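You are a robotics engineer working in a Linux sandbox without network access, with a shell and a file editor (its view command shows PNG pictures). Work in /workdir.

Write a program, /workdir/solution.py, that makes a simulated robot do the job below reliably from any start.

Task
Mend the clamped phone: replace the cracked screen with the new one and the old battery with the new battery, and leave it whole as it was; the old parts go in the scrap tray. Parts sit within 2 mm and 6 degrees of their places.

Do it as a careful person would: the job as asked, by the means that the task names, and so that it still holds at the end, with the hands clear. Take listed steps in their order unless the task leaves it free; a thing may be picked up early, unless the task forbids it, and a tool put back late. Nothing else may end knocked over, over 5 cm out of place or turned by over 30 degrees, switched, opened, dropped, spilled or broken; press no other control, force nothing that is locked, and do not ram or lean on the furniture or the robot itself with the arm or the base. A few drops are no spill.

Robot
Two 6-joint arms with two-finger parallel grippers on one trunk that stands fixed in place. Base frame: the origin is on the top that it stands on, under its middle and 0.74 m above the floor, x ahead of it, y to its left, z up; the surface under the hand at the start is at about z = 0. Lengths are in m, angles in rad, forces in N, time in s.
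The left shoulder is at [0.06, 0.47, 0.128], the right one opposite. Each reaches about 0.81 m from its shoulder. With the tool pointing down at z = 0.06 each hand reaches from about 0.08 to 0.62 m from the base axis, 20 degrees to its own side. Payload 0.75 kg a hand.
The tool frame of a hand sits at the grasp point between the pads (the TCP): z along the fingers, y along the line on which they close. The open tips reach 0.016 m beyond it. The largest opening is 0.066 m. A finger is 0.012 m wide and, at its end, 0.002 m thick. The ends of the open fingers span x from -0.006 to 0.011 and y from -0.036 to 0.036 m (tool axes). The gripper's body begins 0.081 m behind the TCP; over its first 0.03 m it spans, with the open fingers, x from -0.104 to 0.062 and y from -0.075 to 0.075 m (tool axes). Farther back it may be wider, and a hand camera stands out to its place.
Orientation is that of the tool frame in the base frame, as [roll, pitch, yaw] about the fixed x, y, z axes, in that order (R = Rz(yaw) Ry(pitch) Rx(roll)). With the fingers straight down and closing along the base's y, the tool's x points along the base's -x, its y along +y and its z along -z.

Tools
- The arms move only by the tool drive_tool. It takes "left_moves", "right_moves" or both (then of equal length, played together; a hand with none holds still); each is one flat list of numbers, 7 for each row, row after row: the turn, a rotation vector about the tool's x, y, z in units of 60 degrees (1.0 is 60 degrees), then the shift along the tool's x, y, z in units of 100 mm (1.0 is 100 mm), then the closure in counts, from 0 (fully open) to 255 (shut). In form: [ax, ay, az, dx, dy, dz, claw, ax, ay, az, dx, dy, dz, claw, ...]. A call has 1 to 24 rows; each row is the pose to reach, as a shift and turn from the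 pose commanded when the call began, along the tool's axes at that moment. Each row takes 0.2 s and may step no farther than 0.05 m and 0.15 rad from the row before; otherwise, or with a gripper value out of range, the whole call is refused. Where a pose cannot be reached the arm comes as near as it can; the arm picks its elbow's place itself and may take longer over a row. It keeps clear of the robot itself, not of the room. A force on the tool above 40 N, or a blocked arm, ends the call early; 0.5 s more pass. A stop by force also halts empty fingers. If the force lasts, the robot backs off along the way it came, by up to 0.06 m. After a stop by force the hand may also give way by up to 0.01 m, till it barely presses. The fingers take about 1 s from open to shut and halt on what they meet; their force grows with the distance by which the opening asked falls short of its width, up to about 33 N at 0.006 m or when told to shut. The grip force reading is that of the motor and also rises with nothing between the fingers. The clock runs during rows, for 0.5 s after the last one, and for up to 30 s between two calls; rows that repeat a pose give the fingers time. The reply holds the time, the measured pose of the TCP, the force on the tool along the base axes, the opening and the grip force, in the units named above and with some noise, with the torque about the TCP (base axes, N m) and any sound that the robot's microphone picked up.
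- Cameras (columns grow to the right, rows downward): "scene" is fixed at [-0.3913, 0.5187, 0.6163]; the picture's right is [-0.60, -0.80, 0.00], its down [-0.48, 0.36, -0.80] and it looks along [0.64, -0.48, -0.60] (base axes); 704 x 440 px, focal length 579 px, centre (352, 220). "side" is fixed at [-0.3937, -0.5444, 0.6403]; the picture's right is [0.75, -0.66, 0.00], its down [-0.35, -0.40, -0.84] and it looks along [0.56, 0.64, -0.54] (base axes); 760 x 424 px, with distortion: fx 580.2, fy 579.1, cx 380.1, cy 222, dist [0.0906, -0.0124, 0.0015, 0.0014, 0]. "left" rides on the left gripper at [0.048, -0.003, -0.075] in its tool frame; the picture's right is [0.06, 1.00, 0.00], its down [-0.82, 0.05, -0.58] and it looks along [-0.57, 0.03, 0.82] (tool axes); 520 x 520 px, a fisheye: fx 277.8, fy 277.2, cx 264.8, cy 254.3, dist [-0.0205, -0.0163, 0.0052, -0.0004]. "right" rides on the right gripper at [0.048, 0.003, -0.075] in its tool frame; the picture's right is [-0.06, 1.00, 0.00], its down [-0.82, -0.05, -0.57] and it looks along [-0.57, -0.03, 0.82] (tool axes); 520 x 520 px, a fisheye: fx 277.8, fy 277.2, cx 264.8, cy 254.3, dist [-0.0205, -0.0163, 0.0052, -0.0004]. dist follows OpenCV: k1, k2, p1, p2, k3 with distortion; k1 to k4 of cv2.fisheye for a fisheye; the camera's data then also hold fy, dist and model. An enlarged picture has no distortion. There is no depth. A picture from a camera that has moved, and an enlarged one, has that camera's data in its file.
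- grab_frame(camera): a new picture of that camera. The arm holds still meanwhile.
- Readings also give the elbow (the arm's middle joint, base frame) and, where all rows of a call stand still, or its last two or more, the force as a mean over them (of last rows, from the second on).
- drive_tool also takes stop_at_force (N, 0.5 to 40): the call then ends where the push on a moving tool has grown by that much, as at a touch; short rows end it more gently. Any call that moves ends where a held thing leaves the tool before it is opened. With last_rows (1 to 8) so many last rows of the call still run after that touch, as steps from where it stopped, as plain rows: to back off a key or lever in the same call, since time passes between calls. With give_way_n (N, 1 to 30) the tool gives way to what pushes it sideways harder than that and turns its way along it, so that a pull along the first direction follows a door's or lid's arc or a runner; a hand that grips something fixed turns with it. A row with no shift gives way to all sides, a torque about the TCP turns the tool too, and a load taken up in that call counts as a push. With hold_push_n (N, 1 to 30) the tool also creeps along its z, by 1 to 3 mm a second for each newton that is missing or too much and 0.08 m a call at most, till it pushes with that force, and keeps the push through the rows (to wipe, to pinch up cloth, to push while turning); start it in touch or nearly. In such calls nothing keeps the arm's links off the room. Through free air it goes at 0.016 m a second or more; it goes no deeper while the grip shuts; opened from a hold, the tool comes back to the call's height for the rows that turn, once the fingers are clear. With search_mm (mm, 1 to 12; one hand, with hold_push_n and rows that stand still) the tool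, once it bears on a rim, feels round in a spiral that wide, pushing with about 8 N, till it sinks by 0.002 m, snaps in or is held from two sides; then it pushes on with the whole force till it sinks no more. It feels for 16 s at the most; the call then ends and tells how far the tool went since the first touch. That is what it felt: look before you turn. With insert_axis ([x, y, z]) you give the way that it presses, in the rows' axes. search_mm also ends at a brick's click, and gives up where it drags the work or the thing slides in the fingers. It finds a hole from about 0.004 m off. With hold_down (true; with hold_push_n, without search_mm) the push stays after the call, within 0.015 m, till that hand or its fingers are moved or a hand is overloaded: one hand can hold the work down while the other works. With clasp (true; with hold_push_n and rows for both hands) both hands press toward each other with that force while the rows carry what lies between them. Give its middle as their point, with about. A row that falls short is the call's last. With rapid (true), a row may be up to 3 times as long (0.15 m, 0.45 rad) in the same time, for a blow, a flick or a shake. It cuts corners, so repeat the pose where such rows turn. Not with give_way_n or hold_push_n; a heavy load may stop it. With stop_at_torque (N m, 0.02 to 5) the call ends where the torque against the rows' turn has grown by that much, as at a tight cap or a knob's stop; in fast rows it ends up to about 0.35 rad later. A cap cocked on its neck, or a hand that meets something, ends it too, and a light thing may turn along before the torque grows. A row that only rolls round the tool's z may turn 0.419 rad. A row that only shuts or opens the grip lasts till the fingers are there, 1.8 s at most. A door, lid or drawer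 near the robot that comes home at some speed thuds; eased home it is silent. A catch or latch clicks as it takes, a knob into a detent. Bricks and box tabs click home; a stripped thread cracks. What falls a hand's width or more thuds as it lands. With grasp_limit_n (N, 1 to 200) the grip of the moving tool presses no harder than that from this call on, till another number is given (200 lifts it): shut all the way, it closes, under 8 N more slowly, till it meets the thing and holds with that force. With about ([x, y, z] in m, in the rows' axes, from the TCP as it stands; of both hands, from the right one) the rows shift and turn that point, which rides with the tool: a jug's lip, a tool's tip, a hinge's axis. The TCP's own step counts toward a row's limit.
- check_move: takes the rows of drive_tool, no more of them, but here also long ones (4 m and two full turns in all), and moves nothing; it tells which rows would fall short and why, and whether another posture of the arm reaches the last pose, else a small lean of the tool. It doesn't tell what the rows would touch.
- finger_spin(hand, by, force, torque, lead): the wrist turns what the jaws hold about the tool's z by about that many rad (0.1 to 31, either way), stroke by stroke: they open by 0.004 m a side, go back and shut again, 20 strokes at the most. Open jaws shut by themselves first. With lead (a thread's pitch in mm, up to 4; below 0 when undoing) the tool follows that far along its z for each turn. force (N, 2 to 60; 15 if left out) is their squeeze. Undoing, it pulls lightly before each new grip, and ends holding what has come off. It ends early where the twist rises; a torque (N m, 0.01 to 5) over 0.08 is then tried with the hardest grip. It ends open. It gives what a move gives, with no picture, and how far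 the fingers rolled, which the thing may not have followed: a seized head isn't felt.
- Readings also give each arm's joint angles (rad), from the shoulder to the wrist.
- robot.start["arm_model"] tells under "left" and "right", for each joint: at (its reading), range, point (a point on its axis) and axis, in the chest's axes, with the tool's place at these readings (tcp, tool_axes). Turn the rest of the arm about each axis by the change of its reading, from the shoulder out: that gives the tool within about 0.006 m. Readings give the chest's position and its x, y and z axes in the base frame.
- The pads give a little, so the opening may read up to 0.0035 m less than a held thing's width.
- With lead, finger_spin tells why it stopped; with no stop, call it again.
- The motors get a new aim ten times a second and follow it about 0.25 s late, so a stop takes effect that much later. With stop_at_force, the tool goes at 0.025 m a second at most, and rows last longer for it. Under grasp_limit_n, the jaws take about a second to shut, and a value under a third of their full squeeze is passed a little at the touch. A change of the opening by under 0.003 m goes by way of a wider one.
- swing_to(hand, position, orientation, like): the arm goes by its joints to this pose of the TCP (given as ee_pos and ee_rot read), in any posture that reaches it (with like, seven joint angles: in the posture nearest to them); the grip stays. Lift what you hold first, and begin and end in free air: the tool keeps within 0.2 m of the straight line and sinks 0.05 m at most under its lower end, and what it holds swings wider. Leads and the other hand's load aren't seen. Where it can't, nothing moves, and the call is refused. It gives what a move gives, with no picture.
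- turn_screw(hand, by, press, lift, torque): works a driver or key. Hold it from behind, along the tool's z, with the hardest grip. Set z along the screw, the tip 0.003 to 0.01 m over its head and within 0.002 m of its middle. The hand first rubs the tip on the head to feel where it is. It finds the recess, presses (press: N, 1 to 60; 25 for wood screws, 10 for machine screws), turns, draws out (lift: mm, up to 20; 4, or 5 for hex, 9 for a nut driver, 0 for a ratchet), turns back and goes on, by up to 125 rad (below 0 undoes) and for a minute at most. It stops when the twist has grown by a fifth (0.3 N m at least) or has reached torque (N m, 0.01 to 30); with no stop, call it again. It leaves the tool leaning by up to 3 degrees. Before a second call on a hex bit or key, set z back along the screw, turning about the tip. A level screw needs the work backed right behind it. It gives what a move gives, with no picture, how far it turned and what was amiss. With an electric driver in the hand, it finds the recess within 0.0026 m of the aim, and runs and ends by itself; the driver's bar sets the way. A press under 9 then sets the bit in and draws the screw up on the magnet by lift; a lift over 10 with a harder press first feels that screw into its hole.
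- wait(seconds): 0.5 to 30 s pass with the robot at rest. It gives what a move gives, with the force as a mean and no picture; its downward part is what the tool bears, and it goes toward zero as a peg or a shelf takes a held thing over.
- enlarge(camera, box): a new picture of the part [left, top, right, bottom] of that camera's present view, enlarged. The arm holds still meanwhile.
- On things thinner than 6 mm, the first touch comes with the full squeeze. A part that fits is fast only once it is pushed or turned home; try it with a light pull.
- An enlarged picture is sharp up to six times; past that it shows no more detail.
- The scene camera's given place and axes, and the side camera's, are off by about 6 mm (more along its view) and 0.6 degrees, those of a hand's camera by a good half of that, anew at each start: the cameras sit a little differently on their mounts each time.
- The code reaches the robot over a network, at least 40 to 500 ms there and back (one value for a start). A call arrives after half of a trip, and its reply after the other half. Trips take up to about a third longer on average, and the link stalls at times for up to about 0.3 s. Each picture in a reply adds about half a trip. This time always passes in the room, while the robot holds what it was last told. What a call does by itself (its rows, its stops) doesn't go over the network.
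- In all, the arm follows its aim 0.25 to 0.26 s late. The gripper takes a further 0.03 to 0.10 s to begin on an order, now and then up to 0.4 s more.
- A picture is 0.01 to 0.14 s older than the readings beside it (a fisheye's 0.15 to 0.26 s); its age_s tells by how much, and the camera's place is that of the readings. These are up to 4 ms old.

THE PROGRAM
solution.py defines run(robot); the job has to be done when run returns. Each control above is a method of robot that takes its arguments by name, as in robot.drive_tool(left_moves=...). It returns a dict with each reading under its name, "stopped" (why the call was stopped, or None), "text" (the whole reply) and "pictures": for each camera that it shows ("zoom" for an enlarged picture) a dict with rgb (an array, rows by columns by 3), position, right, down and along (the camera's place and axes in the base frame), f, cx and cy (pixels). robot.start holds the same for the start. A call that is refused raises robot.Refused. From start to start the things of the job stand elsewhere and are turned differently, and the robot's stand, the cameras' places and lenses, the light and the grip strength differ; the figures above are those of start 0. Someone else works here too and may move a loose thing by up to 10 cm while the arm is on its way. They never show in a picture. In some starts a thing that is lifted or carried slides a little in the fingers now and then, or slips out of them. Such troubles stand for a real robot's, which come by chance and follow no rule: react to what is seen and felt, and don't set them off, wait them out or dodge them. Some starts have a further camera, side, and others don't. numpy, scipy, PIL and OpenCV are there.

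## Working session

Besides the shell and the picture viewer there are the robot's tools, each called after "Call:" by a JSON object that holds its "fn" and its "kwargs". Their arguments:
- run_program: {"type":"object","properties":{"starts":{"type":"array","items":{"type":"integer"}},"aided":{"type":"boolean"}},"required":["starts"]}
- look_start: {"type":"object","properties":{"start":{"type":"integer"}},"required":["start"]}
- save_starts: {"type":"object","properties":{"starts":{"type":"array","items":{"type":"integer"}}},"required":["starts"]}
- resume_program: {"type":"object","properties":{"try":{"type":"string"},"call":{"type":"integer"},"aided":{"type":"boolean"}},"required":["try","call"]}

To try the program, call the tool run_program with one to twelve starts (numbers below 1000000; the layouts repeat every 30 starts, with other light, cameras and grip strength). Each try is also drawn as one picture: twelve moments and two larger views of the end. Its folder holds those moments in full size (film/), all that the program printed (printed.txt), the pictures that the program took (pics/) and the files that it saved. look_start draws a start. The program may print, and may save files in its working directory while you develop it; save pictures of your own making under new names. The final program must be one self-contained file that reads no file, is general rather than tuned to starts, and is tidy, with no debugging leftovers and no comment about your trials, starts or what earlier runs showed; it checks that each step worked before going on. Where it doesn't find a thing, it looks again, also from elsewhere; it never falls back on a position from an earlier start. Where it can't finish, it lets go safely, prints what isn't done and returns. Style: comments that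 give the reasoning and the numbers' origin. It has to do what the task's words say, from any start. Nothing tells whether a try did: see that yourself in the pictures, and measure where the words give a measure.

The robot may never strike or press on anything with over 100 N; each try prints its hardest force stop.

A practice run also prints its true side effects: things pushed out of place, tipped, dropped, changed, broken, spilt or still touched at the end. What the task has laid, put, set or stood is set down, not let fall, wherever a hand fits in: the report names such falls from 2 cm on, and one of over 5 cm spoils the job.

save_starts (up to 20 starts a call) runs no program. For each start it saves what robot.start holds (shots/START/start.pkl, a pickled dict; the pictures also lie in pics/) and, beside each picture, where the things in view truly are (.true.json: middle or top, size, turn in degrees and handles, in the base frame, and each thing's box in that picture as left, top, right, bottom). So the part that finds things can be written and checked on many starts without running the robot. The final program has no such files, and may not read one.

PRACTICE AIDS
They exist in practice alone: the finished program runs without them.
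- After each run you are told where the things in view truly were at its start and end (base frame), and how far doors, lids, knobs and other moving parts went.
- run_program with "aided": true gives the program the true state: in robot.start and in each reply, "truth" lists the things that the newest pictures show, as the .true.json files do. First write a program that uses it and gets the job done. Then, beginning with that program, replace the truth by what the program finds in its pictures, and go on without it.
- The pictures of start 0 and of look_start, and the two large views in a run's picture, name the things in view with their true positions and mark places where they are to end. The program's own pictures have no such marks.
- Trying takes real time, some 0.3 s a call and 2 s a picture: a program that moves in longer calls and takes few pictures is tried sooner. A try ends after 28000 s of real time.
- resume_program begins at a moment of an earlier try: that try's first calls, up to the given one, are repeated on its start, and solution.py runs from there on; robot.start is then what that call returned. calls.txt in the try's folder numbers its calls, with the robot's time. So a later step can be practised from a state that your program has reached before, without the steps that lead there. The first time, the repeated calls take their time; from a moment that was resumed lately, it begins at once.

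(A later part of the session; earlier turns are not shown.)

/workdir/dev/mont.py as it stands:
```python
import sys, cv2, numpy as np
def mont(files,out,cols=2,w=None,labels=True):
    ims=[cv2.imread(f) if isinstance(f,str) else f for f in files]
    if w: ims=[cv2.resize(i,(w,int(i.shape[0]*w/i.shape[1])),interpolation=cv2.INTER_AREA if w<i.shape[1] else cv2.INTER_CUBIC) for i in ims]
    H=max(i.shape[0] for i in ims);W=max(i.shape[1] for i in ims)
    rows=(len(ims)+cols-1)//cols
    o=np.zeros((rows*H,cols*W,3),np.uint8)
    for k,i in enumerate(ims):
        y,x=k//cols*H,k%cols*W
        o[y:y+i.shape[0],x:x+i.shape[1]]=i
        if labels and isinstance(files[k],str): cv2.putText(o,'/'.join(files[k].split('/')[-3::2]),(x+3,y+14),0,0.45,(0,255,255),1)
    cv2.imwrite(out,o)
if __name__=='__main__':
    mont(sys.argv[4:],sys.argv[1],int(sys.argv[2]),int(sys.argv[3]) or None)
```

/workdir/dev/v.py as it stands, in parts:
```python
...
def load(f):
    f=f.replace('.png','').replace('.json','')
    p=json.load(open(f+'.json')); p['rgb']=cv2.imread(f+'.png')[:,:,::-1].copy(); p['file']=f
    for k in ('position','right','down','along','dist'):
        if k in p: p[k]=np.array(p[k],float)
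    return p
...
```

```bash
cd /workdir; cat src/2_shapes.py
```

```text
# ------------------------------------------------------------------------------------------ shapes
# A thing is known by its edges. An edge's tone is the way the colour (red, green, blue) changes from
# the shape to its surround; only the sign is relied on, since light and colour cast differ. A fourth
# figure tells how much a change of any other kind counts.

DARK = np.array([1, 1, 1, 0]) / 3
LIGHT = -DARK
ORANGE = np.array([-0.7, 0, 0.7, 0])
BLUE = -ORANGE
GREEN = np.array([0.5, -1, 0.5, 0])
RED = np.array([-0.4, 0.9, 0, 0])  # weighted so that a shadow within the red counts for nothing
SHINY = np.array([0, 0, 0, 0.6])  # bare metal is darker or lighter than its surround by what it mirrors
GREY = DARK + SHINY / 2  # darker than the bench, but lighter than the black battery


class Slab:
    """An upright box with rounded corners; without a tone it only hides what is behind it.

    sides names the edges that show well: x and y the low ones, X and Y the high ones. With solid,
    a wall that faces the camera has the top's colour, so the edge that is seen is its foot.
    A telling slab sets its thing apart from others of the same outline.
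    """

    def __init__(self, x, y, z, tone=None, corner=0.0, sides="xXyY", gap=2.5, solid=False,
                 bevel=0.0, telling=False):
        self.low, self.high = np.transpose([x, y, z]).astype(float)
        self.tone, self.solid, self.bevel, self.telling = tone, solid, bevel, telling
        points, normals = [], []
        margin = max(corner, 0.8)
        for side in sides:
            axis, end = "xy".index(side.lower()), int(side.isupper())
            first, last = (y, x)[axis][0] + margin, (y, x)[axis][1] - margin
            if last - first > 0.2:
                for along in np.linspace(first, last, max(4, round((last - first) / gap))):
                    points.append((x[end], along) if axis == 0 else (along, y[end]))
                    normals.append(np.eye(2)[axis] * (2 * end - 1))
        if corner > 1:
            count = 4 * max(2, round(corner * np.pi / 2 / gap))
            for angle in (np.arange(count) + 0.5) * 2 * np.pi / count:
                out = np.array([np.cos(angle), np.sin(angle)])
                points.append(np.where(out > 0, self.high[:2] - corner, self.low[:2] + corner) + corner * out)
                normals.append(out)
        self.points = np.c_[points, np.full(len(points), self.high[2])]
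        self.normals = np.c_[normals, np.zeros(len(points))]

    def outline(self, eye):
        """Points on the outline as seen from the eye, and the outline's direction at each."""
        points = self.points - self.bevel * (self.normals + UP)
        if self.solid:
            facing = np.sum((eye - points) * self.normals, axis=1) > 0
            points[facing, 2] = self.low[2] + self.bevel
        along = np.cross(UP, self.normals)
        return points + self.bevel * unit(np.cross(along, eye - points)), along

    def spans(self, points):
        """Which points are right above or below the box, or in it."""
        return np.all((self.low[:2] < points[:, :2]) & (points[:, :2] < self.high[:2]), axis=1)

    def depths(self, eye, points, margin):
        """How far behind each point its line of sight meets the box, grown sideways by the margin."""
        rays = points - eye + 1e-9
        grown = np.array([margin, margin, 0])
        one, other = (self.low - grown - eye) / rays, (self.high + grown - eye) / rays
        enter, leave = np.minimum(one, other).max(axis=1), np.maximum(one, other).min(axis=1)
        return np.where(enter < leave, (enter - 1) * np.linalg.norm(rays, axis=1), np.inf)

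    def hides(self, eye, points):
        return self.depths(eye, points, 0.6) < -0.7

    def crowds(self, eye, points, margin):
        """Which points are seen so close to the box's outline that the two edges blur into one."""
        return np.isfinite(self.depths(eye, points, margin)) & np.isinf(self.depths(eye, points, -margin))


class Stroke:
    """A straight edge; as the camera sees it, its shape lies to the left of the way it runs."""

    telling = False

    def __init__(self, start, end, shares):
        self.tone = DARK
        self.points = start + shares[:, None] * (end - start)
        self.along = np.tile(unit(end - start), (len(shares), 1))

    def outline(self, eye):
        return self.points, self.along

    def hides(self, eye, points):
        return np.zeros(len(points), bool)


def disk(x, radius, tone, gap):
    return Slab((x - radius, x + radius), (-radius, radius), (0, 0), tone, radius, gap=gap, telling=True)


class Thing:
    """A rigid thing: its shapes, half of its width and length, and where it is believed to be.

    top is the usual height of its frame above the bench when it lies about, and solids are the slabs
    that it is made of. A lost thing has to be searched for; its pose only tells where it was last.
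    """

    def __init__(self, name, shapes, half=(0, 0), top=0.0, symmetric=False, solids=None):
        self.name, self.shapes, self.half, self.top, self.symmetric = name, shapes, np.array(half), top, symmetric
        self.solids = solids or shapes
        self.pose, self.lost, self.fixed = None, True, False

    def corners(self, margin=0.0):
        """Where the corners of the top are, moved outward by the margin."""
        return carry(self.pose, [(x, y, 0) for x in (-1, 1) for y in (-1, 1)] * np.r_[self.half + margin, 0])

    def starts(self, view, guess, others):
        """The poses to fit from, for an outline that was found as if it lay level."""
        return [guess]

    def may_be_at(self, view, pose, others):
        """Whether a pose that fits the edges makes sense otherwise too."""
        return True


class Grasp:
    """A way to take a part: the tip frame in the part's frame, level with its top, and the width between the pads.

    A square grasp closes across the part's width with the fingers normal to it, as it takes to lay the
    part in. Other grasps only serve to move it; they may meet one side higher than the other, by rise.
    """

    def __init__(self, pose, width, square, rise=0.0):
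        self.pose, self.width, self.square, self.rise = pose, width, square, rise
        self.opening = min(FULL_OPENING, width + 6)  # the phone's rim leaves no room for more

    def is_like(self, other):
        return apart(self.pose, other.pose) < 10 and abs(self.width - other.width) < 3


class Part(Thing):
    """A flat part. Its first shape is its body, and its frame is at the middle of that body's top.

    seat is that frame's place in the clamp's frame, and hover how far above it the part is clear of
    its guides. bite is how far the fingertips reach down its sides: as far as they can without catching
    what is under it, since a shallow grip squeezes the part out. leeway is how far from its middle it
    may be held and still be laid in.
    An old part has the outline of its new twin. They differ by a badge, a patch of colour on the new
    one: its tone, half of its width and length, and the places along y where it may be. At least a
    fifth of the part's face is darker than shade (1 is white), whatever it mirrors.
    """

    def __init__(self, name, shapes, thickness, bite, seat, hover, leeway=0, clicks=True, symmetric=False,
                 badge=None, new=False, shade=1.0):
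        super().__init__(name, shapes, shapes[0].high[:2], thickness + 4, symmetric, shapes[:1])
        self.thickness, self.bite, self.seat, self.hover, self.clicks = thickness, bite, pose_of(seat), hover, clicks
        self.leeway, self.badge, self.new, self.shade = leeway, badge, new, shade
        self.underside = grid(self.half - 2, 1.5).reshape(-1, 3) - thickness * UP
        self.failed = []  # the grasps that have not worked where it now lies

    def square_grasps(self):
        return [Grasp(pose_of((0, along, 0), pointing_down(yaw)), 2 * self.half[0], True)
                for along in range(-self.leeway, self.leeway + 1, 6) for yaw in (np.pi / 2, -np.pi / 2)]

    def upright_grasps(self):
        """Grasps with the fingers straight down: across the part's width and, if that is short, its length.

        Across a slope of over 20 degrees the closing fingers would turn the part on its back.
        """
        grasps = []
        for axis in (0, 1):
            across, run, normal = self.pose[:3, axis], self.pose[:3, 1 - axis], self.pose[:3, 2]
            if 2 * self.half[axis] > FULL_OPENING - 5 or abs(across[2]) > np.sin(np.radians(20)):
                continue
            closing = unit(np.cross(UP, run))
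            width = 2 * self.half[axis] * abs(across @ closing) + self.thickness * abs(normal @ closing)
            rise = 2 * self.half[axis] * abs(across[2])
            middle = self.pose[:3, 3] - self.thickness / 2 * (normal @ closing) * closing - rise / 2 * UP
            for share, way in product(np.linspace(-1, 1, 9), (1, -1)):
                place = middle + share * (self.half[1 - axis] - 6) * run
                tip = pose_of(place, pointing_down(np.arctan2(way * run[1], way * run[0])))
                grasps.append(Grasp(inverse(self.pose) @ tip, width, False, rise + 6 * abs(run[2])))
        return grasps

    def grasps(self):
        return self.square_grasps() + ([] if self.fixed else self.upright_grasps())

    def gaps(self, pose, others):
        """How far the underside's points would be above their ground, at this pose."""
        points = carry(pose, self.underside)
        return points[:, 2] - ground(others, points)

    def headroom(self, points, others):
        """How far these points can sink before they meet something other than the part."""
        # Where a good share of the part seems sunk into its ground, heights are seen too low by that much.
        return (points[:, 2] - ground(others, points)).min() - min(0, np.percentile(self.gaps(self.pose, others), 20))

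    def free_depth(self, grasp, others):
        """How far the open fingers can get down the part's sides."""
        if self.fixed:
            return self.bite
        return min(self.bite, self.headroom(carry(self.pose @ grasp.pose, finger_points(grasp.opening)), others))

    def way_out(self, others):
        """The least shift over the bench that lets the part rise freely; it may lie tucked under the phone."""
        points = carry(self.pose, grid(self.half + 2, 1.5).reshape(-1, 3))
        for reach, angle in product(range(0, 24, 3), np.arange(8) * np.pi / 4):
            shift = turn(angle * UP) @ (reach, 0, 0)
            if self.fixed or np.all(ground(others, points + shift) < points[:, 2] + 5):
                return shift
        return np.zeros(3)

    def shoves(self, others):
        """Pushes along the part's axes that run it into nothing, shortest first.

        Gives for each the shift, the poses that the shut tips may begin from, and those for a firm grip after it.
        """
        moved = copy(self)
        for reach, axis, way in product((15, 30, 45, 60, 80, 100), (1, 0), (1, -1)):
            shift = way * reach * unit(self.pose[:3, axis] * (1, 1, 0))
            moved.pose = pose_of(shift) @ self.pose
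            before, after = (self.gaps(pose, others) for pose in (self.pose, moved.pose))
            if np.mean(after < np.minimum(before, 0) - 3) > 0.03:
                continue
            back = way * min((way * shape.points[:, axis]).min() for shape in self.shapes)
            rear, starts = carry(self.pose, back * np.eye(3)[axis]), []
            for side, lean in product((1, -1), (0, MAST_LEAN)):
                rotation = pointing_down(np.arctan2(side * shift[0], -side * shift[1])) @ turn((0, lean, 0))
                start = pose_of(rear - 8 * unit(shift), rotation)
                swept = np.vstack([carry(start, finger_points(0)) + share * shift for share in np.linspace(0, 1, 9)])
                start = raised(start, -self.headroom(swept, others))
                if start[2, 3] - 6 * lean < rear[2] - 2.5:  # the tips' lower corner meets the part's side
                    starts.append(start)
            yield shift, starts, [moved.pose @ grasp.pose for grasp in moved.grasps()
                                  if starts and moved.free_depth(grasp, others) > FIRM_DEPTH]

    def resting(self, pose, others):
        """The pose that the part settles to from this place and heading: the lowest over what is under it."""
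        flat = at_height(level(pose), 0)
        plane = np.c_[np.ones(len(self.underside)), self.underside[:, :2]]
        heights = ground(others, carry(flat, self.underside))
        middle, by_x, by_y = linprog([1, 0, 0], -plane, -heights, bounds=(None, None)).x
        return flat @ pose_of(middle * UP, turn(np.arctan([by_y, -by_x, 0]))) @ pose_of(self.thickness * UP)

    def starts(self, view, guess, others):
        eye, pose = view.pose[:3, 3], guess
        for _ in range(2):  # at another height the same outline is elsewhere on the line of sight
            pose = self.resting(pose, others)
            pose[:3, 3] = eye + (guess[:3, 3] - eye) * (pose[2, 3] - eye[2]) / (guess[2, 3] - eye[2])
        return [guess, pose] if tilt(pose) > 0.05 else [guess]

    def may_be_at(self, view, pose, others):
        points = carry(pose, self.underside)
        heights = ground([other for other in others if other.fixed], points)  # only their places are known that well
        if np.mean((heights > 0) & (heights > points[:, 2] + 7)) > 0.03:  # it would be inside something
            return False
        if np.percentile(view.plan(pose, self.half - 2, 2)[0].mean(axis=2), 20) > self.shade:
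            return False
        if self.badge is None:
            return True
        tone, half, places = self.badge
        tint = max(np.median(view.plan(pose @ pose_of((0, y, 0)), half, 1)[0] @ -tone[:3]) for y in places)
        return (tint > 0.07) == self.new  # half of a badge's tint in poor light


def ground(things, points):
    """How high the things stand at each point's place; the bench is at 0."""
    heights = np.zeros(len(points))
    for thing in things:
        local = carry(inverse(thing.pose), points)
        for solid in thing.solids:
            heights = np.maximum(heights, solid.spans(local) * (points[:, 2] - local[:, 2] + solid.high[2]))
    return heights


# The things' measures were taken from enlarged pictures, fitted over many views to about 0.1 mm.
# In every frame x runs across the phone, y toward its circuit board and z up.

def clamp():
    """The clamp with the closed phone in it; the frame is on the bench under the phone's middle."""
    solids = [
        Slab((-39.9, 39.9), (-98, 98), (0, 6), DARK, gap=4, solid=True, bevel=1),  # foot plate
        Slab((-19.85, 19.85), (67.2, 78.8), (6, 22.7), ORANGE, 0.5, "xXY", 1.5, bevel=0.6, telling=True),  # jaws
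        Slab((-19.85, 19.85), (-78.8, -67.2), (6, 22.7), ORANGE, 0.5, "xXy", 1.5, bevel=0.6, telling=True),
        Slab((-8, 8), (-95, -84), (6, 23)),  # the clamp's knob
        Slab((-30, 30), (-66, 66), (6, 21)),  # the body and its rim
        Slab((28.5, 30), (-66, 66), (21, 23)), Slab((-30, -28.5), (-66, 66), (21, 23)),
        Slab((-30, 30), (64.5, 66), (21, 26)), Slab((-30, 30), (-66, -64.5), (21, 26)),
    ]
    lid = Slab((-29.8, 29.8), (-66, 66), (21, 29.2))  # the screen, which can hide the foot plate's far edge
    return Thing("clamp", solids + [lid], (40, 98), symmetric=True, solids=solids)


def inside_shapes():
    """What is fixed inside the phone."""
    return [
        Slab((23.05, 26.4), (-49, 27), (21.1, 21.1), ORANGE, sides="xX", gap=3),  # flat cable
        Slab((-26.4, 26.4), (28, 64), (21.1, 22.7), DARK, sides="y", solid=True),  # circuit board
        Slab((-23.8, -8.1), (47.1, 60.8), (22.7, 24.2), LIGHT, gap=1.5),  # its shield
        Slab((-26.5, 26.5), (-64, -50.8), (21.1, 23.6), DARK, sides="Y", solid=True),  # speaker box
        Slab((-4.3, 4.3), (-64, -55.2), (24.8, 24.8), LIGHT, sides="xXY", gap=1),  # charging port
    ]


def screen(name, new):
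    """The new screen has a green sticker at the end that goes over the circuit board."""
    shapes = [Slab((-29.8, 29.8), (-66, 66), (-5.5, 0), DARK, 6.7, gap=3, solid=True, bevel=0.3)]
    if new:
        shapes.append(Slab((-8, 8), (53, 62), (0, 0), GREEN, gap=1.5, telling=True))
    return Part(name, shapes, thickness=5.2, bite=4.2, seat=(0, 0, 29.2), hover=5.5, leeway=54,
                symmetric=not new, badge=(GREEN, (6, 3), (-57.5, 57.5)), new=new, shade=0.15)


def battery(name, new):
    """The new battery is blue and the old one black; the tab goes toward the circuit board."""
    cell = Slab((-17, 17), (-36, 36), (-4, 0), BLUE if new else DARK, 2.3, gap=2, bevel=0.2)
    tab = Slab((-4.45, 4.45), (36, 48.9), (-0.8, -0.3), ORANGE, sides="xXY", gap=1.2, telling=True)
    return Part(name, [cell, tab], thickness=4, bite=4, seat=(0, -11, 25), hover=3.3, leeway=0 if new else 24,
                clicks=False, badge=(BLUE, (14, 32), (0,)), new=new)


def coil():
    plate = Slab((-21.3, 21.3), (-27, 27), (-4, 0), GREY, 0.8, gap=2)
    winding = [disk(0, 17.85, ORANGE, 2.5), disk(0, 6.45, BLUE, 2)]
    return Part("coil plate", [plate, *winding], thickness=4, bite=4, seat=(0, -11, 26.9), hover=2, symmetric=True)


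def bracket():
    plate = Slab((-14.8, 14.8), (-6.85, 6.85), (-4, 0), SHINY, gap=1.5)
    holes = [disk(x, 1.25, DARK, 0.6) for x in (-11, 11)]
    return Part("bracket", [plate, *holes], thickness=4, bite=4, seat=(0, 35, 26.7), hover=2, symmetric=True)


def tray():
    """The frame is at the middle of the rim, which is 20 mm above the floor."""
    walls = [Slab(x, y, (-24, 0)) for x, y in (((-75, -70), (-90, 90)), ((70, 75), (-90, 90)),
                                               ((-75, 75), (-90, -85)), ((-75, 75), (85, 90)))]
    return Thing("scrap tray", [Slab((-75, 75), (-90, 90), (-20, 0), RED, 12, gap=5)], (75, 90), 24, True,
                 [Slab((-70, 70), (-85, 85), (-24, -20)), *walls])


# The tip frame has the tool's axes and lies midway between the ends of the fingertips.
TCP_TO_TIP = pose_of((4.3, 0, 16))
FULL_OPENING = 66.0
FIRM_DEPTH = 2.8  # tips that reach less far down a part's sides may squeeze it out
MAST_LEAN = 0.35  # leaning back by this, the tips get 35 mm nearer to the robot's mast, and the rear mount stays high
# A finger's outline as the hand's camera sees it, in the tip frame with y from the pad's face:
# the near root, the two corners of the tip and the far root.
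FINGER = np.array([(12.91, 20.66, -42), (5.18, -0.07, 0.04), (-5.1, -0.26, -0.43), (-21.59, 4.44, -45)])
# The gripper's outline round its camera, the ends of its rail and its rear mount, from the robot's description.
GRIPPER_BODY = np.array([(x, y * side, -97) for side in (1, -1)
                         for x, y in ((58, 12), (35, 75), (-28, 75), (-108, 22))[::side]])


def finger_points(opening):
    """Points all round the open fingers, with 1 mm to spare; from its 2 x 10 mm end a finger widens as FINGER does."""
    return np.array([(x, side * (opening / 2 + y), -h) for h in np.arange(0, 27, 1.5) for side in (1, -1)
                     for x in (6.2 + 0.18 * h, 0, -6.1 - 0.37 * h) for y in (-1, 1, 3 + 0.45 * h)])


def finger_corners(opening, side):
    return (FINGER + (0, opening / 2, 0)) * (1, side, 1)


def fingers(opening):
    strokes = []
    for side in (1, -1):
        corners = finger_corners(opening, side)
        for k, (first, last, count) in enumerate(((0, 0.93, 14), (0.2, 0.8, 8), (0.04, 1, 16))):
            shares = np.linspace(first, last, count)
            start, end = corners[k], corners[k + 1]
            strokes.append(Stroke(start, end, shares) if side > 0 else Stroke(end, start, 1 - shares))
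    return Thing("fingers", strokes)
```

```bash
cd /workdir; cat dev/hooks.py; cat dev/v.py; cat dev/log.sh; cat dev/calls.py; cat src/1_geometry.py
```

```text
# ======================================================================== DEV HOOKS (not in the final)
import pickle, traceback, time as _time
np.set_printoptions(precision=2, suppress=True, linewidth=190)
DEV = dict(calls=0, time=0, truth={}, pics=0, log=[], last=None)
def say(*a):
    with open('dev.txt', 'a') as f: print('[%3d %5.1f]' % (DEV['calls'], DEV['time']), *a, file=f)
    if a[0].startswith(('STOPPED', 'END')): print(DEV['calls'], *a)
def deg(e): return '%s %s' % (np.round(e[:3], 2), np.round(np.degrees(e[3:]), 1))
class Spy:
    def __init__(s, robot): s._r = robot; s.start = robot.start; s.Refused = robot.Refused
    def __getattr__(s, name):
        def call(**kw):
            r = getattr(s._r, name)(**kw); DEV['calls'] += 1; DEV['time'] = r.get('time_s', DEV['time'])
            if 'right_ee_pos' in r: DEV['last'] = r
            for t in r.get('truth', []) or []:
                if 'centre' in t: DEV['truth'][t['name']] = t
            if r.get('heard'): say('HEARD', r['heard'])
            if r.get('stopped'): say('STOPPED', r['stopped'])
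            DEV['log'].append((DEV['calls'], name, kw, {k: v for k, v in r.items() if k not in ('pictures', 'text', 'truth')}))
            return r
        return call
def draw_dev(view, thing, pose, covers):
    im = np.ascontiguousarray((255 * view.light[:, :, ::-1] ** (0.7 / 2.2) * np.where(view.clear, 1, .75)[..., None]).astype(np.uint8))
    if pose is not None:
        e = Edges(view, thing, pose, covers).seek(2)
        for a, m, w in zip(e.pixels, e.misses(pose), e.strength):
            cv2.circle(im, tuple(int(round(v * 16)) for v in a), 14, (0, 255, 0) if abs(m) < 1.2 and w > .2 else (0, 0, 255), -1, cv2.LINE_AA, 4)
    return im
SIGHTS = []
def TRUE_NAME(thing): return {'bracket': 'connector bracket'}.get(thing.name, thing.name)
_vi, _vb = View.__init__, View.blank_fingers
def _view_init(self, picture, pose): _vi(self, picture, pose); self.key = (list(picture['position']), picture['f'], picture['cx'], float(picture['rgb'][::16, ::16].sum())); self.blank = None
def _view_blank(self, tip, opening): _vb(self, tip, opening); self.blank = (inverse(self.pose) @ tip, opening)
View.__init__, View.blank_fingers = _view_init, _view_blank
def record(kind, views, thing, expected, pose, score, covers):
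    SIGHTS.append(dict(kind=kind, call=DEV['calls'], name=thing.name, poses=[v.pose.copy() for v in views], keys=[v.key for v in views], blanks=[v.blank for v in views], args=DEV.get('args'), inside=len(JOB.clamp.solids) > len(clamp().solids), expected=expected, pose=pose, score=score, covers=[(c.name, c.pose.copy()) for c in covers], shapes=len(thing.shapes), truth=DEV['truth'].get(TRUE_NAME(thing))))
    if OPT.get('draw', 1) and (score < OPT.get('draw_below', 2)):
        cv2.imwrite('o%04d_%s.jpg' % (DEV['calls'], thing.name.replace(' ', '_')), np.hstack([draw_dev(v, thing, pose, covers) for v in views]))
_follow = follow
def follow(views, thing, expected, spread, covers=()):
    DEV['args'] = spread
    pose, score = _follow(views, thing, expected, spread, covers)
    say('   follow %-14s %.2f' % (thing.name, score), 'moved', deg(offset(pose, expected)), ('in clamp ' + deg(offset(pose, JOB.clamp.pose))) if thing is not JOB.clamp and JOB.clamp.pose is not None else '')
    record('follow', views, thing, expected, pose, score, covers)
    return pose, score
_search = search
def search(view, thing, place, radius, covers=(), yaw=None):
    DEV['args'] = (place, radius)
    pose, score = _search(view, thing, place, radius, covers, yaw)
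    say('   search %-14s %.2f' % (thing.name, score), None if pose is None else (pose[:3, 3].round(1), round(np.degrees(heading(pose)), 1), round(np.degrees(tilt(pose)), 1)), DEV['truth'].get(TRUE_NAME(thing), {}).get('centre'))
    record('search', [view], thing, None, pose, score, covers)
    return pose, score
_jointly = search_jointly
def search_jointly(views, thing, *a):
    pose, score = _jointly(views, thing, *a)
    say('   JOINT  %-14s %.2f' % (thing.name, score), None if pose is None else (pose[:3, 3].round(1), round(np.degrees(heading(pose)), 1), round(np.degrees(tilt(pose)), 1)), [DEV['truth'].get(TRUE_NAME(thing), {}).get(k) for k in ('centre', 'yaw', 'tilt')])
    return pose, score
def wrap(cls, name, after):
    old = getattr(cls, name)
    def new(self, *a, **kw):
        c = DEV['calls']; out = old(self, *a, **kw); after(self, DEV['calls'] - c, out, *a, **kw); return out
    setattr(cls, name, new)
def force(h): return DEV['last'][h.side + '_contact_force']
wrap(Hand, 'settle', lambda h, n, out, goal, *a: n and say('  settle', h.side, n, deg(offset(h.tip, goal))))
wrap(Hand, 'touch_down', lambda h, n, out, goal, *a: say('  touch', h.side, n, deg(offset(h.tip, goal))))
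wrap(Hand, 'glide', lambda h, n, out, goal, *a, **k: say('  glide', h.side, goal[:3, 3].round(0), 'j6 %.2f' % h.joints[5], deg(offset(h.tip, goal))))
wrap(Hand, 'push', lambda h, n, out, f, *g: say('  push', f, 'tip', deg(offset(h.tip, JOB.clamp.pose))[:24], force(h), h.opening))
wrap(Hand, 'open_to', lambda h, n, out, w: say('  open', h.side, w, '->', round(h.opening, 1), DEV['last'][h.side + '_grasp_force']))
wrap(Hand, 'find_fingers', lambda h, n, out: say('  fingers', h.side, out, h.mount[:3, 3].round(1)))
wrap(Job, 'choose_grasp', lambda j, n, out, part, *a: say(' grasp', part.name, out[0].side, 'square' if out[1].square else 'UPRIGHT', 'at %s width %.1f rise %.1f depth %.1f' % (out[1].pose[:2, 3].round(), out[1].width, out[1].rise, part.free_depth(out[1], j.others(part)))))
wrap(Job, 'sight', lambda j, n, out, hand, thing, *a, **k: thing is hand.part and say('   hold', deg(offset(hand.hold, inverse(hand.grasp.pose)))))
wrap(Hand, 'step', lambda h, n, out, goal: OPT.get('steps') and say('    step', deg(offset(h.tip, goal))))
wrap(Job, 'choose_shove', lambda j, n, out, o: say('  SHOVE', out and (out[0].side, out[1][:3, 3].round(1), round(np.degrees(heading(out[1]))), round(np.degrees(tilt(out[1]))), out[2].round())))
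wrap(Part, 'way_out', lambda j, n, out, o: out.any() and say('  WAYOUT', out))
wrap(Job, 'off_seat', lambda j, n, out, part: say('   off_seat %.2f' % out))
def things(job): return [job.clamp, job.tray] + job.parts
def state(job):
    return dict(calls=DEV['calls'], start={k: v for k, v in job.right.robot.start.items()}, things={t.name: {k: v for k, v in t.__dict__.items() if k in ('pose', 'top', 'lost', 'fixed')} for t in things(job)}, inside=len(job.clamp.solids) > len(clamp().solids),
                job={k: v for k, v in job.__dict__.items() if isinstance(v, (dict, int, float, str, set))},
                hands={h.side: dict({k: v for k, v in h.__dict__.items() if k not in ('robot', 'chain', 'part', 'ear', 'grasp')}, part=h.part and h.part.name) for h in job.hands})
def restore(spy, file):
    S = pickle.load(open(file, 'rb')); now = spy.start; spy.start = S['start']; job = Job(spy); DEV['calls'] = S['calls']; DEV['last'] = now
    named = {t.name: t for t in things(job)}
    for n, d in S['things'].items(): named[n].lost = d['pose'] is None; named[n].__dict__.update(d); named[n].fixed = d.get('fixed', d.get('seated') or n == 'clamp')
    if job.clamp.fixed: job.clamp.shapes = job.clamp.solids
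    if S['inside']: job.clamp.shapes += inside_shapes()
    job.__dict__.update(S['job'])
    for h in job.hands:
        d = S['hands'][h.side]; h.__dict__.update(d); h.part = named.get(d['part'])
    return job
_steps = Job.steps
def steps(self):
    out = []
    for k, (name, step) in enumerate(_steps(self)):
        if k < OPT.get('first', 0) or k > OPT.get('last', 99): continue
        def go(k=k, name=name, step=step):
            DEV['step'] = k; say('==== STEP', k, name); pickle.dump(state(self), open('state%d_%d.pkl' % (k, DEV['calls']), 'wb'))
            try: step()
            except Trouble as t: say('!!!! TROUBLE', t); raise
            say('   errors', [(h.errors * 1e3).round(0) for h in self.hands], 'shortfall', [(h.shortfall[1:] * 1e3).round(1).tolist() for h in self.hands])
        out.append((name, go))
    return out
Job.steps = steps
_run, _Job = run, Job
def run(robot):
    global JOB, Job
    spy = Spy(robot); t0 = _time.process_time()
    if OPT.get('auto'):
        import glob, os, re
        def distance(file):
            S = pickle.load(open(file, 'rb'))
            return sum(abs(S['hands'][k]['joints'] - np.array(spy.start[k + '_joint angles'])[TURNING]).sum() for k in ('left', 'right'))
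        OPT['state'] = min(('/workdir/runs/%s.pkl' % n for n in OPT['auto']), key=distance)
        OPT['first'] = int(re.search(r'state(\d+)_', OPT['state']).group(1)); OPT['first'] = OPT['from99'] if OPT['first'] == 99 else OPT['first']; OPT['last'] = OPT['first'] + OPT.get('more', 0)
        print(OPT['state'], distance(OPT['state']))
    JOB = restore(spy, OPT['state']) if OPT.get('state') else _Job(spy)
    Job = lambda robot: JOB
    try: (OPT.get('main') or _run)(spy)
    except Exception as e: print('CRASH', repr(e), [f.name for f in traceback.extract_tb(e.__traceback__)][2:]); say('CRASH', traceback.format_exc())
    finally:
        pickle.dump(dict(log=DEV['log'], sights=SIGHTS), open('log.pkl', 'wb')); pickle.dump(state(JOB), open('state99_%d.pkl' % DEV['calls'], 'wb'))
        say('END cpu %.0f' % (_time.process_time() - t0))
import sys,glob,json,pickle,time; sys.path.insert(0,'/workdir/dev')
from mont import mont
from plot import panel,save
for f in sorted(glob.glob('/workdir/src/*.py')): exec(compile(open(f).read(),f,'exec'))
np.set_printoptions(precision=2,suppress=True,linewidth=170)
def load(f):
    f=f.replace('.png','').replace('.json','')
    p=json.load(open(f+'.json')); p['rgb']=cv2.imread(f+'.png')[:,:,::-1].copy(); p['file']=f
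    for k in ('position','right','down','along','dist'):
        if k in p: p[k]=np.array(p[k],float)
    return p
def draw(view,items,scale=1,gamma=0.7):
    im=cv2.resize((255*(view.light[:,:,::-1])**(gamma/2.2)*np.where(view.clear,1,.75)[...,None]).astype(np.uint8),None,fx=scale,fy=scale,interpolation=cv2.INTER_CUBIC)
    for thing,pose,*cov in items:
        e=Edges(view,thing,pose,cov[0] if cov else ()).seek(2)
        for a,m,w in zip(e.pixels,e.misses(pose),e.strength):
            cv2.circle(im,tuple(int(round(v*16)) for v in (a+.5)*scale-.5),14,(0,255,0) if abs(m)<1.2 and w>.2 else (0,0,255),-1,cv2.LINE_AA,4)
    return im
def truth(s):
    seen={}
    for f in glob.glob('/workdir/shots/%d/pics/*.true.json'%(s%30)):
        for t in json.load(open(f))['things']:
            if 'centre' in t: seen[t['name']+('' if t['name']!='parts board' else str(t['size'][0]))]=t
    return seen
def all_things(inside=True):
    ts=[Thing("clamp",clamp().solids+(inside_shapes() if inside else []),(40,98),symmetric=True),tray(),screen("cracked screen",False),screen("new screen",True),battery("old battery",False),battery("new battery",True),coil(),bracket()]
    return {t.name:t for t in ts}
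_index={}
def sights(run):
    run=glob.glob('/workdir/runs/'+run+'*')[0]
    L=pickle.load(open(run+'/log.pkl','rb'))['sights']
    _index[run]=[(f,json.load(open(f))) for f in sorted(glob.glob(run+'/pics/*.json')) if 'true' not in f]
    for s in L: s['run']=run
    return L
def replay(s):
    """views, thing, covers of a recorded sighting"""
    views=[]
    for pose,key,blank in zip(s['poses'],s['keys'],s['blanks']):
        c=[f for f,j in _index[s['run']] if np.allclose(j['position'],key[0],atol=2e-4) and abs(j['f']-key[1])<.2]
        ps=[load(f) for f in c]; p=min(ps,key=lambda p:abs(float(p['rgb'][::16,::16].sum())-key[3]))
        v=View(p,pose); v.file=p['file']
        if blank: v.blank_fingers(pose@blank[0],blank[1])
        views.append(v)
    T=all_things(s['inside']); covers=[]; T['clamp'].fixed=s['call']>20
    for n,p in s['covers']: T[n].pose=p; covers.append(T[n])
    return views,T[s['name']],covers
def deg(e): return '%s %s' % (np.round(e[:3], 2), np.round(np.degrees(e[3:]), 1))
#!/bin/sh
# log.sh RUN [from-call] [to-call]
f=$(ls -d /workdir/runs/$1/dev.txt /workdir/runs/$1*/dev.txt 2>/dev/null | head -1)
[ -f /workdir/runs/$1/dev.txt ] && f=/workdir/runs/$1/dev.txt
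grep '^\[' $f | sed 's/np.float64//g; s/array//g; s/  */ /g; s/\[ /[/g; s/ \]/]/g; s/\.\([] ]\)/\1/g' | awk -v a=${2:-0} -v b=${3:-99999} '{c=substr($1,2)+0; if (c>=a && c<=b) print}'
import sys,glob,pickle,numpy as np
np.set_printoptions(precision=1,suppress=True,linewidth=200)
L=pickle.load(open(glob.glob('/workdir/runs/'+sys.argv[1]+'*/log.pkl')[0],'rb'))['log']
side=sys.argv[4] if len(sys.argv)>4 else 'right'
for c,name,kw,r in L:
    if int(sys.argv[2])<=c<=int(sys.argv[3]) and side+'_ee_pos' in r:
        print(c,name,'t',r['time_s'],1000*np.array(r[side+'_ee_pos']),np.degrees(r[side+'_ee_rot']),'F',r[side+'_contact_force'],'T',r[side+'_wrist_torque'],'open',r[side+'_opening'],r[side+'_grasp_force'],r.get('heard',''),r.get('stopped') or '')
"""Mend the clamped phone.

The cracked screen goes to the scrap tray, the coil plate and the connector bracket are parked on the
bench, and the old battery goes to the tray. Then the new battery, the bracket, the coil plate and the
new screen go in, in the leaflet's order; the last three are pressed till they click.

The arms' readings are off by millimetres and degrees, but they are true over short moves. So each
hand steers by its own camera: it sees the fingers, the part and the clamp in the same picture, and
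only the last small step is made on the readings.

Lengths are in mm and angles in rad, except where they go to or come from the robot.
Poses are 4 x 4 matrices.
"""
from contextlib import suppress
from copy import copy
from itertools import cycle, islice, product, takewhile

import cv2
import numpy as np
from scipy.optimize import linprog
from scipy.spatial.transform import Rotation

UP = np.array([0.0, 0.0, 1.0])


class Trouble(Exception):
    """A step did not work; the text says what was seen or felt."""


def score_of(find):
    return find[1]


def cost_of(option):
    return option[0]


# ---------------------------------------------------------------------------------------- geometry

def turn(vector):
    return Rotation.from_rotvec(vector).as_matrix()


def turn_vector(rotation):
    return Rotation.from_matrix(rotation).as_rotvec()


def rotation_from(axes):
    """The exact rotation nearest to three rounded axes."""
    return Rotation.from_matrix(np.transpose(axes)).as_matrix()


def pose_of(place=(0, 0, 0), rotation=np.eye(3)):
    pose = np.eye(4)
    pose[:3, :3], pose[:3, 3] = rotation, place
    return pose


def inverse(pose):
    return pose_of(-pose[:3, :3].T @ pose[:3, 3], pose[:3, :3].T)


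def carry(pose, points):
    """Points given in the pose's frame, in the frame that the pose itself is given in."""
    return np.asarray(points, float) @ pose[:3, :3].T + pose[:3, 3]


def nudged(pose, change):
    """The pose after a shift (first three) and a turn (last three) in its own axes."""
    return pose @ pose_of(change[:3], turn(change[3:]))


def raised(pose, height):
    return pose_of(height * UP) @ pose


def at_height(pose, height):
    return raised(pose, height - pose[2, 3])


def offset(pose, reference):
    """Shift and turn from the reference to the pose, in the reference's axes."""
    between = inverse(reference) @ pose
    return np.r_[between[:3, 3], turn_vector(between[:3, :3])]


def heading(pose):
    return np.arctan2(pose[1, 0], pose[0, 0])


def tilt(pose):
    return np.arccos(min(1.0, abs(pose[2, 2])))


def half_turned(pose):
    return pose @ np.diag([-1.0, -1.0, 1.0, 1.0])


def facing(pose, reference):
    """The pose or its half turn, whichever faces more like the reference."""
    return pose if pose[:3, 0] @ reference[:3, 0] >= 0 else half_turned(pose)


def apart(pose, other):
    """The distance over the bench."""
    return np.linalg.norm((pose - other)[:2, 3])


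def level(pose):
    return pose_of(pose[:3, 3], turn(heading(pose) * UP))


def pointing_down(yaw):
    """The tool's axes with the fingers straight down and the camera's side toward this yaw."""
    return turn(yaw * UP) @ np.diag([1.0, -1.0, -1.0])


def grid(half, cell):
    """Points of the xy plane, a cell apart, out to half in x and y; the rows go along y."""
    x, y = (np.arange(-round(h / cell), round(h / cell) + 1) * cell for h in half)
    return np.stack(np.meshgrid(x, y, [0.0]), axis=-1)[:, :, 0]


def unit(vectors):
    return vectors / (np.linalg.norm(vectors, axis=-1, keepdims=True) + 1e-12)
```

```bash
cd /workdir; cat > dev/p2.py <<'E'
import sys,glob,json,os,numpy as np
r=glob.glob('/workdir/runs/'+sys.argv[1]+'*')[0]
a,b=int(sys.argv[2]),int(sys.argv[3])
for f in sorted(glob.glob(r+'/pics/*.json'),key=lambda f:int(os.path.basename(f).split('_')[0])):
    k=int(os.path.basename(f).split('_')[0])
    if a<=k<=b and 'zoom' not in f:
        j=json.load(open(f)); print(os.path.basename(f)[:-5],(1000*np.array(j['position'])).round().astype(int),np.round(j['along'],1),end=' | ')
E
python3 dev/p2.py 070_start147 200 560
```

```text
205_left [133  63 293] [ 0.6  0.  -0.8] | 212_left [192 141 144] [ 0.  -0.6 -0.8] | 217_left [191 143 127] [ 0.  -0.6 -0.8] | 222_left [192 142 122] [ 0.  -0.6 -0.8] | 230_left [192 142 116] [ 0.  -0.6 -0.8] | 237_left [192 142 115] [ 0.  -0.6 -0.8] | 243_left [192 142 137] [ 0.  -0.6 -0.8] | 247_left [218 -12 135] [ 0.  -0.6 -0.8] | 257_left [218 -10 143] [ 0.  -0.6 -0.8] | 268_right [198   0 136] [ 0.   0.5 -0.8] | 273_right [198   0 121] [ 0.   0.5 -0.8] | 277_right [198   0 116] [ 0.   0.5 -0.8] | 282_right [198   0 109] [ 0.   0.5 -0.8] | 288_right [198   0 131] [ 0.   0.5 -0.8] | 292_right [ 253 -287  132] [-0.   0.5 -0.8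] | 295_right [ 257 -233  132] [ 0.   0.6 -0.8] | 299_right [ 255 -232  130] [ 0.   0.6 -0.8] | 306_right [ 256 -231  137] [ 0.   0.5 -0.8] | 317_left [179 294 135] [ 0.1 -0.6 -0.8] | 321_left [180 295 115] [ 0.1 -0.6 -0.8] | 326_left [182 295 111] [ 0.1 -0.6 -0.8] | 333_left [182 295 105] [ 0.1 -0.6 -0.8] | 341_left [182 295 104] [ 0.1 -0.6 -0.8] | 346_left [182 294 138] [ 0.1 -0.6 -0.8] | 353_left [194  97 138] [ 0.  -0.6 -0.8] | 358_left [194  91 124] [ 0.  -0.5 -0.8] | 364_left [192  95 120] [ 0.  -0.6 -0.8] | 375_left [192  94 121] [ 0.  -0.5 -0.8] | 383_left [192  94 145] [ 0.  -0.5 -0.8] | 389_left [218 -14 134] [ 0.  -0.6 -0.8] | 398_left [217 -14 107] [ 0.  -0.5 -0.8] | 402_left [217 -14 101] [ 0.  -0.6 -0.8] | 409_left [216 -12  95] [ 0.  -0.6 -0.8] | 420_left [216 -12  96] [ 0.  -0.6 -0.8] | 436_right [176 -68 128] [ 0.6 -0.  -0.8] | 440_right [121  14 305] [ 0.6 -0.  -0.8] | 444_right [174 -66 128] [ 0.6 -0.  -0.8] | 448_right [177 -64  99] [ 0.6 -0.  -0.8] | 454_right [177 -63  95] [ 0.6 -0.  -0.8] | 459_right [179 -63  90] [ 0.5 -0.  -0.8] | 463_right [179 -63  88] [ 0.6 -0.  -0.8] | 468_right [179 -63 132] [ 0.6 -0.  -0.8] | 472_right [  68 -104  130] [ 0.6 -0.  -0.8] | 480_right [ 124 -129  239] [ 0.6 -0.  -0.8] | 484_right [  66 -108  209] [ 0.6 -0.  -0.8] | 488_right [ 96 -79 210] [ 0.6 -0.  -0.8] | 495_left [108 -36 130] [ 0.  -0.7 -0.7] | 507_right [ 85 -74 232] [ 0.6 -0.  -0.8] | 510_right [ 111 -175  232] [ 0.6 -0.  -0.8] | 513_right [  33 -153  202] [ 0.6 -0.  -0.8] | 521_right [ 89 -71 227] [ 0.6 -0.  -0.8] | 525_right [ 98 -20 256] [ 0.6 -0.  -0.8] | 528_right [  66 -120  256] [ 0.6 -0.  -0.8] | 536_right [  61 -121  222] [ 0.6 -0.  -0.8] | 539_right [ 71 -91 221] [ 0.6 -0.  -0.8] | 546_right [ 91 -41 252] [ 0.6 -0.  -0.8] | 553_right [  80 -122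  228] [ 0.6 -0.  -0.8] | 556_right [  71 -102  198] [ 0.6 -0.  -0.8] | 560_right [ 80 -72 197] [ 0.6 -0.  -0.8] | 
```

```bash
cd /workdir/runs/070_start147/pics; python3 /workdir/dev/mont.py /workdir/dev/m1.png 4 420 205_left.png 257_left.png 389_left.png 398_left.png 402_left.png 409_left.png 420_left.png 436_right.png 444_right.png 459_right.png 463_right.png 468_right.png 472_right.png 480_right.png 495_left.png 513_right.png
```

```text
(no output)
```

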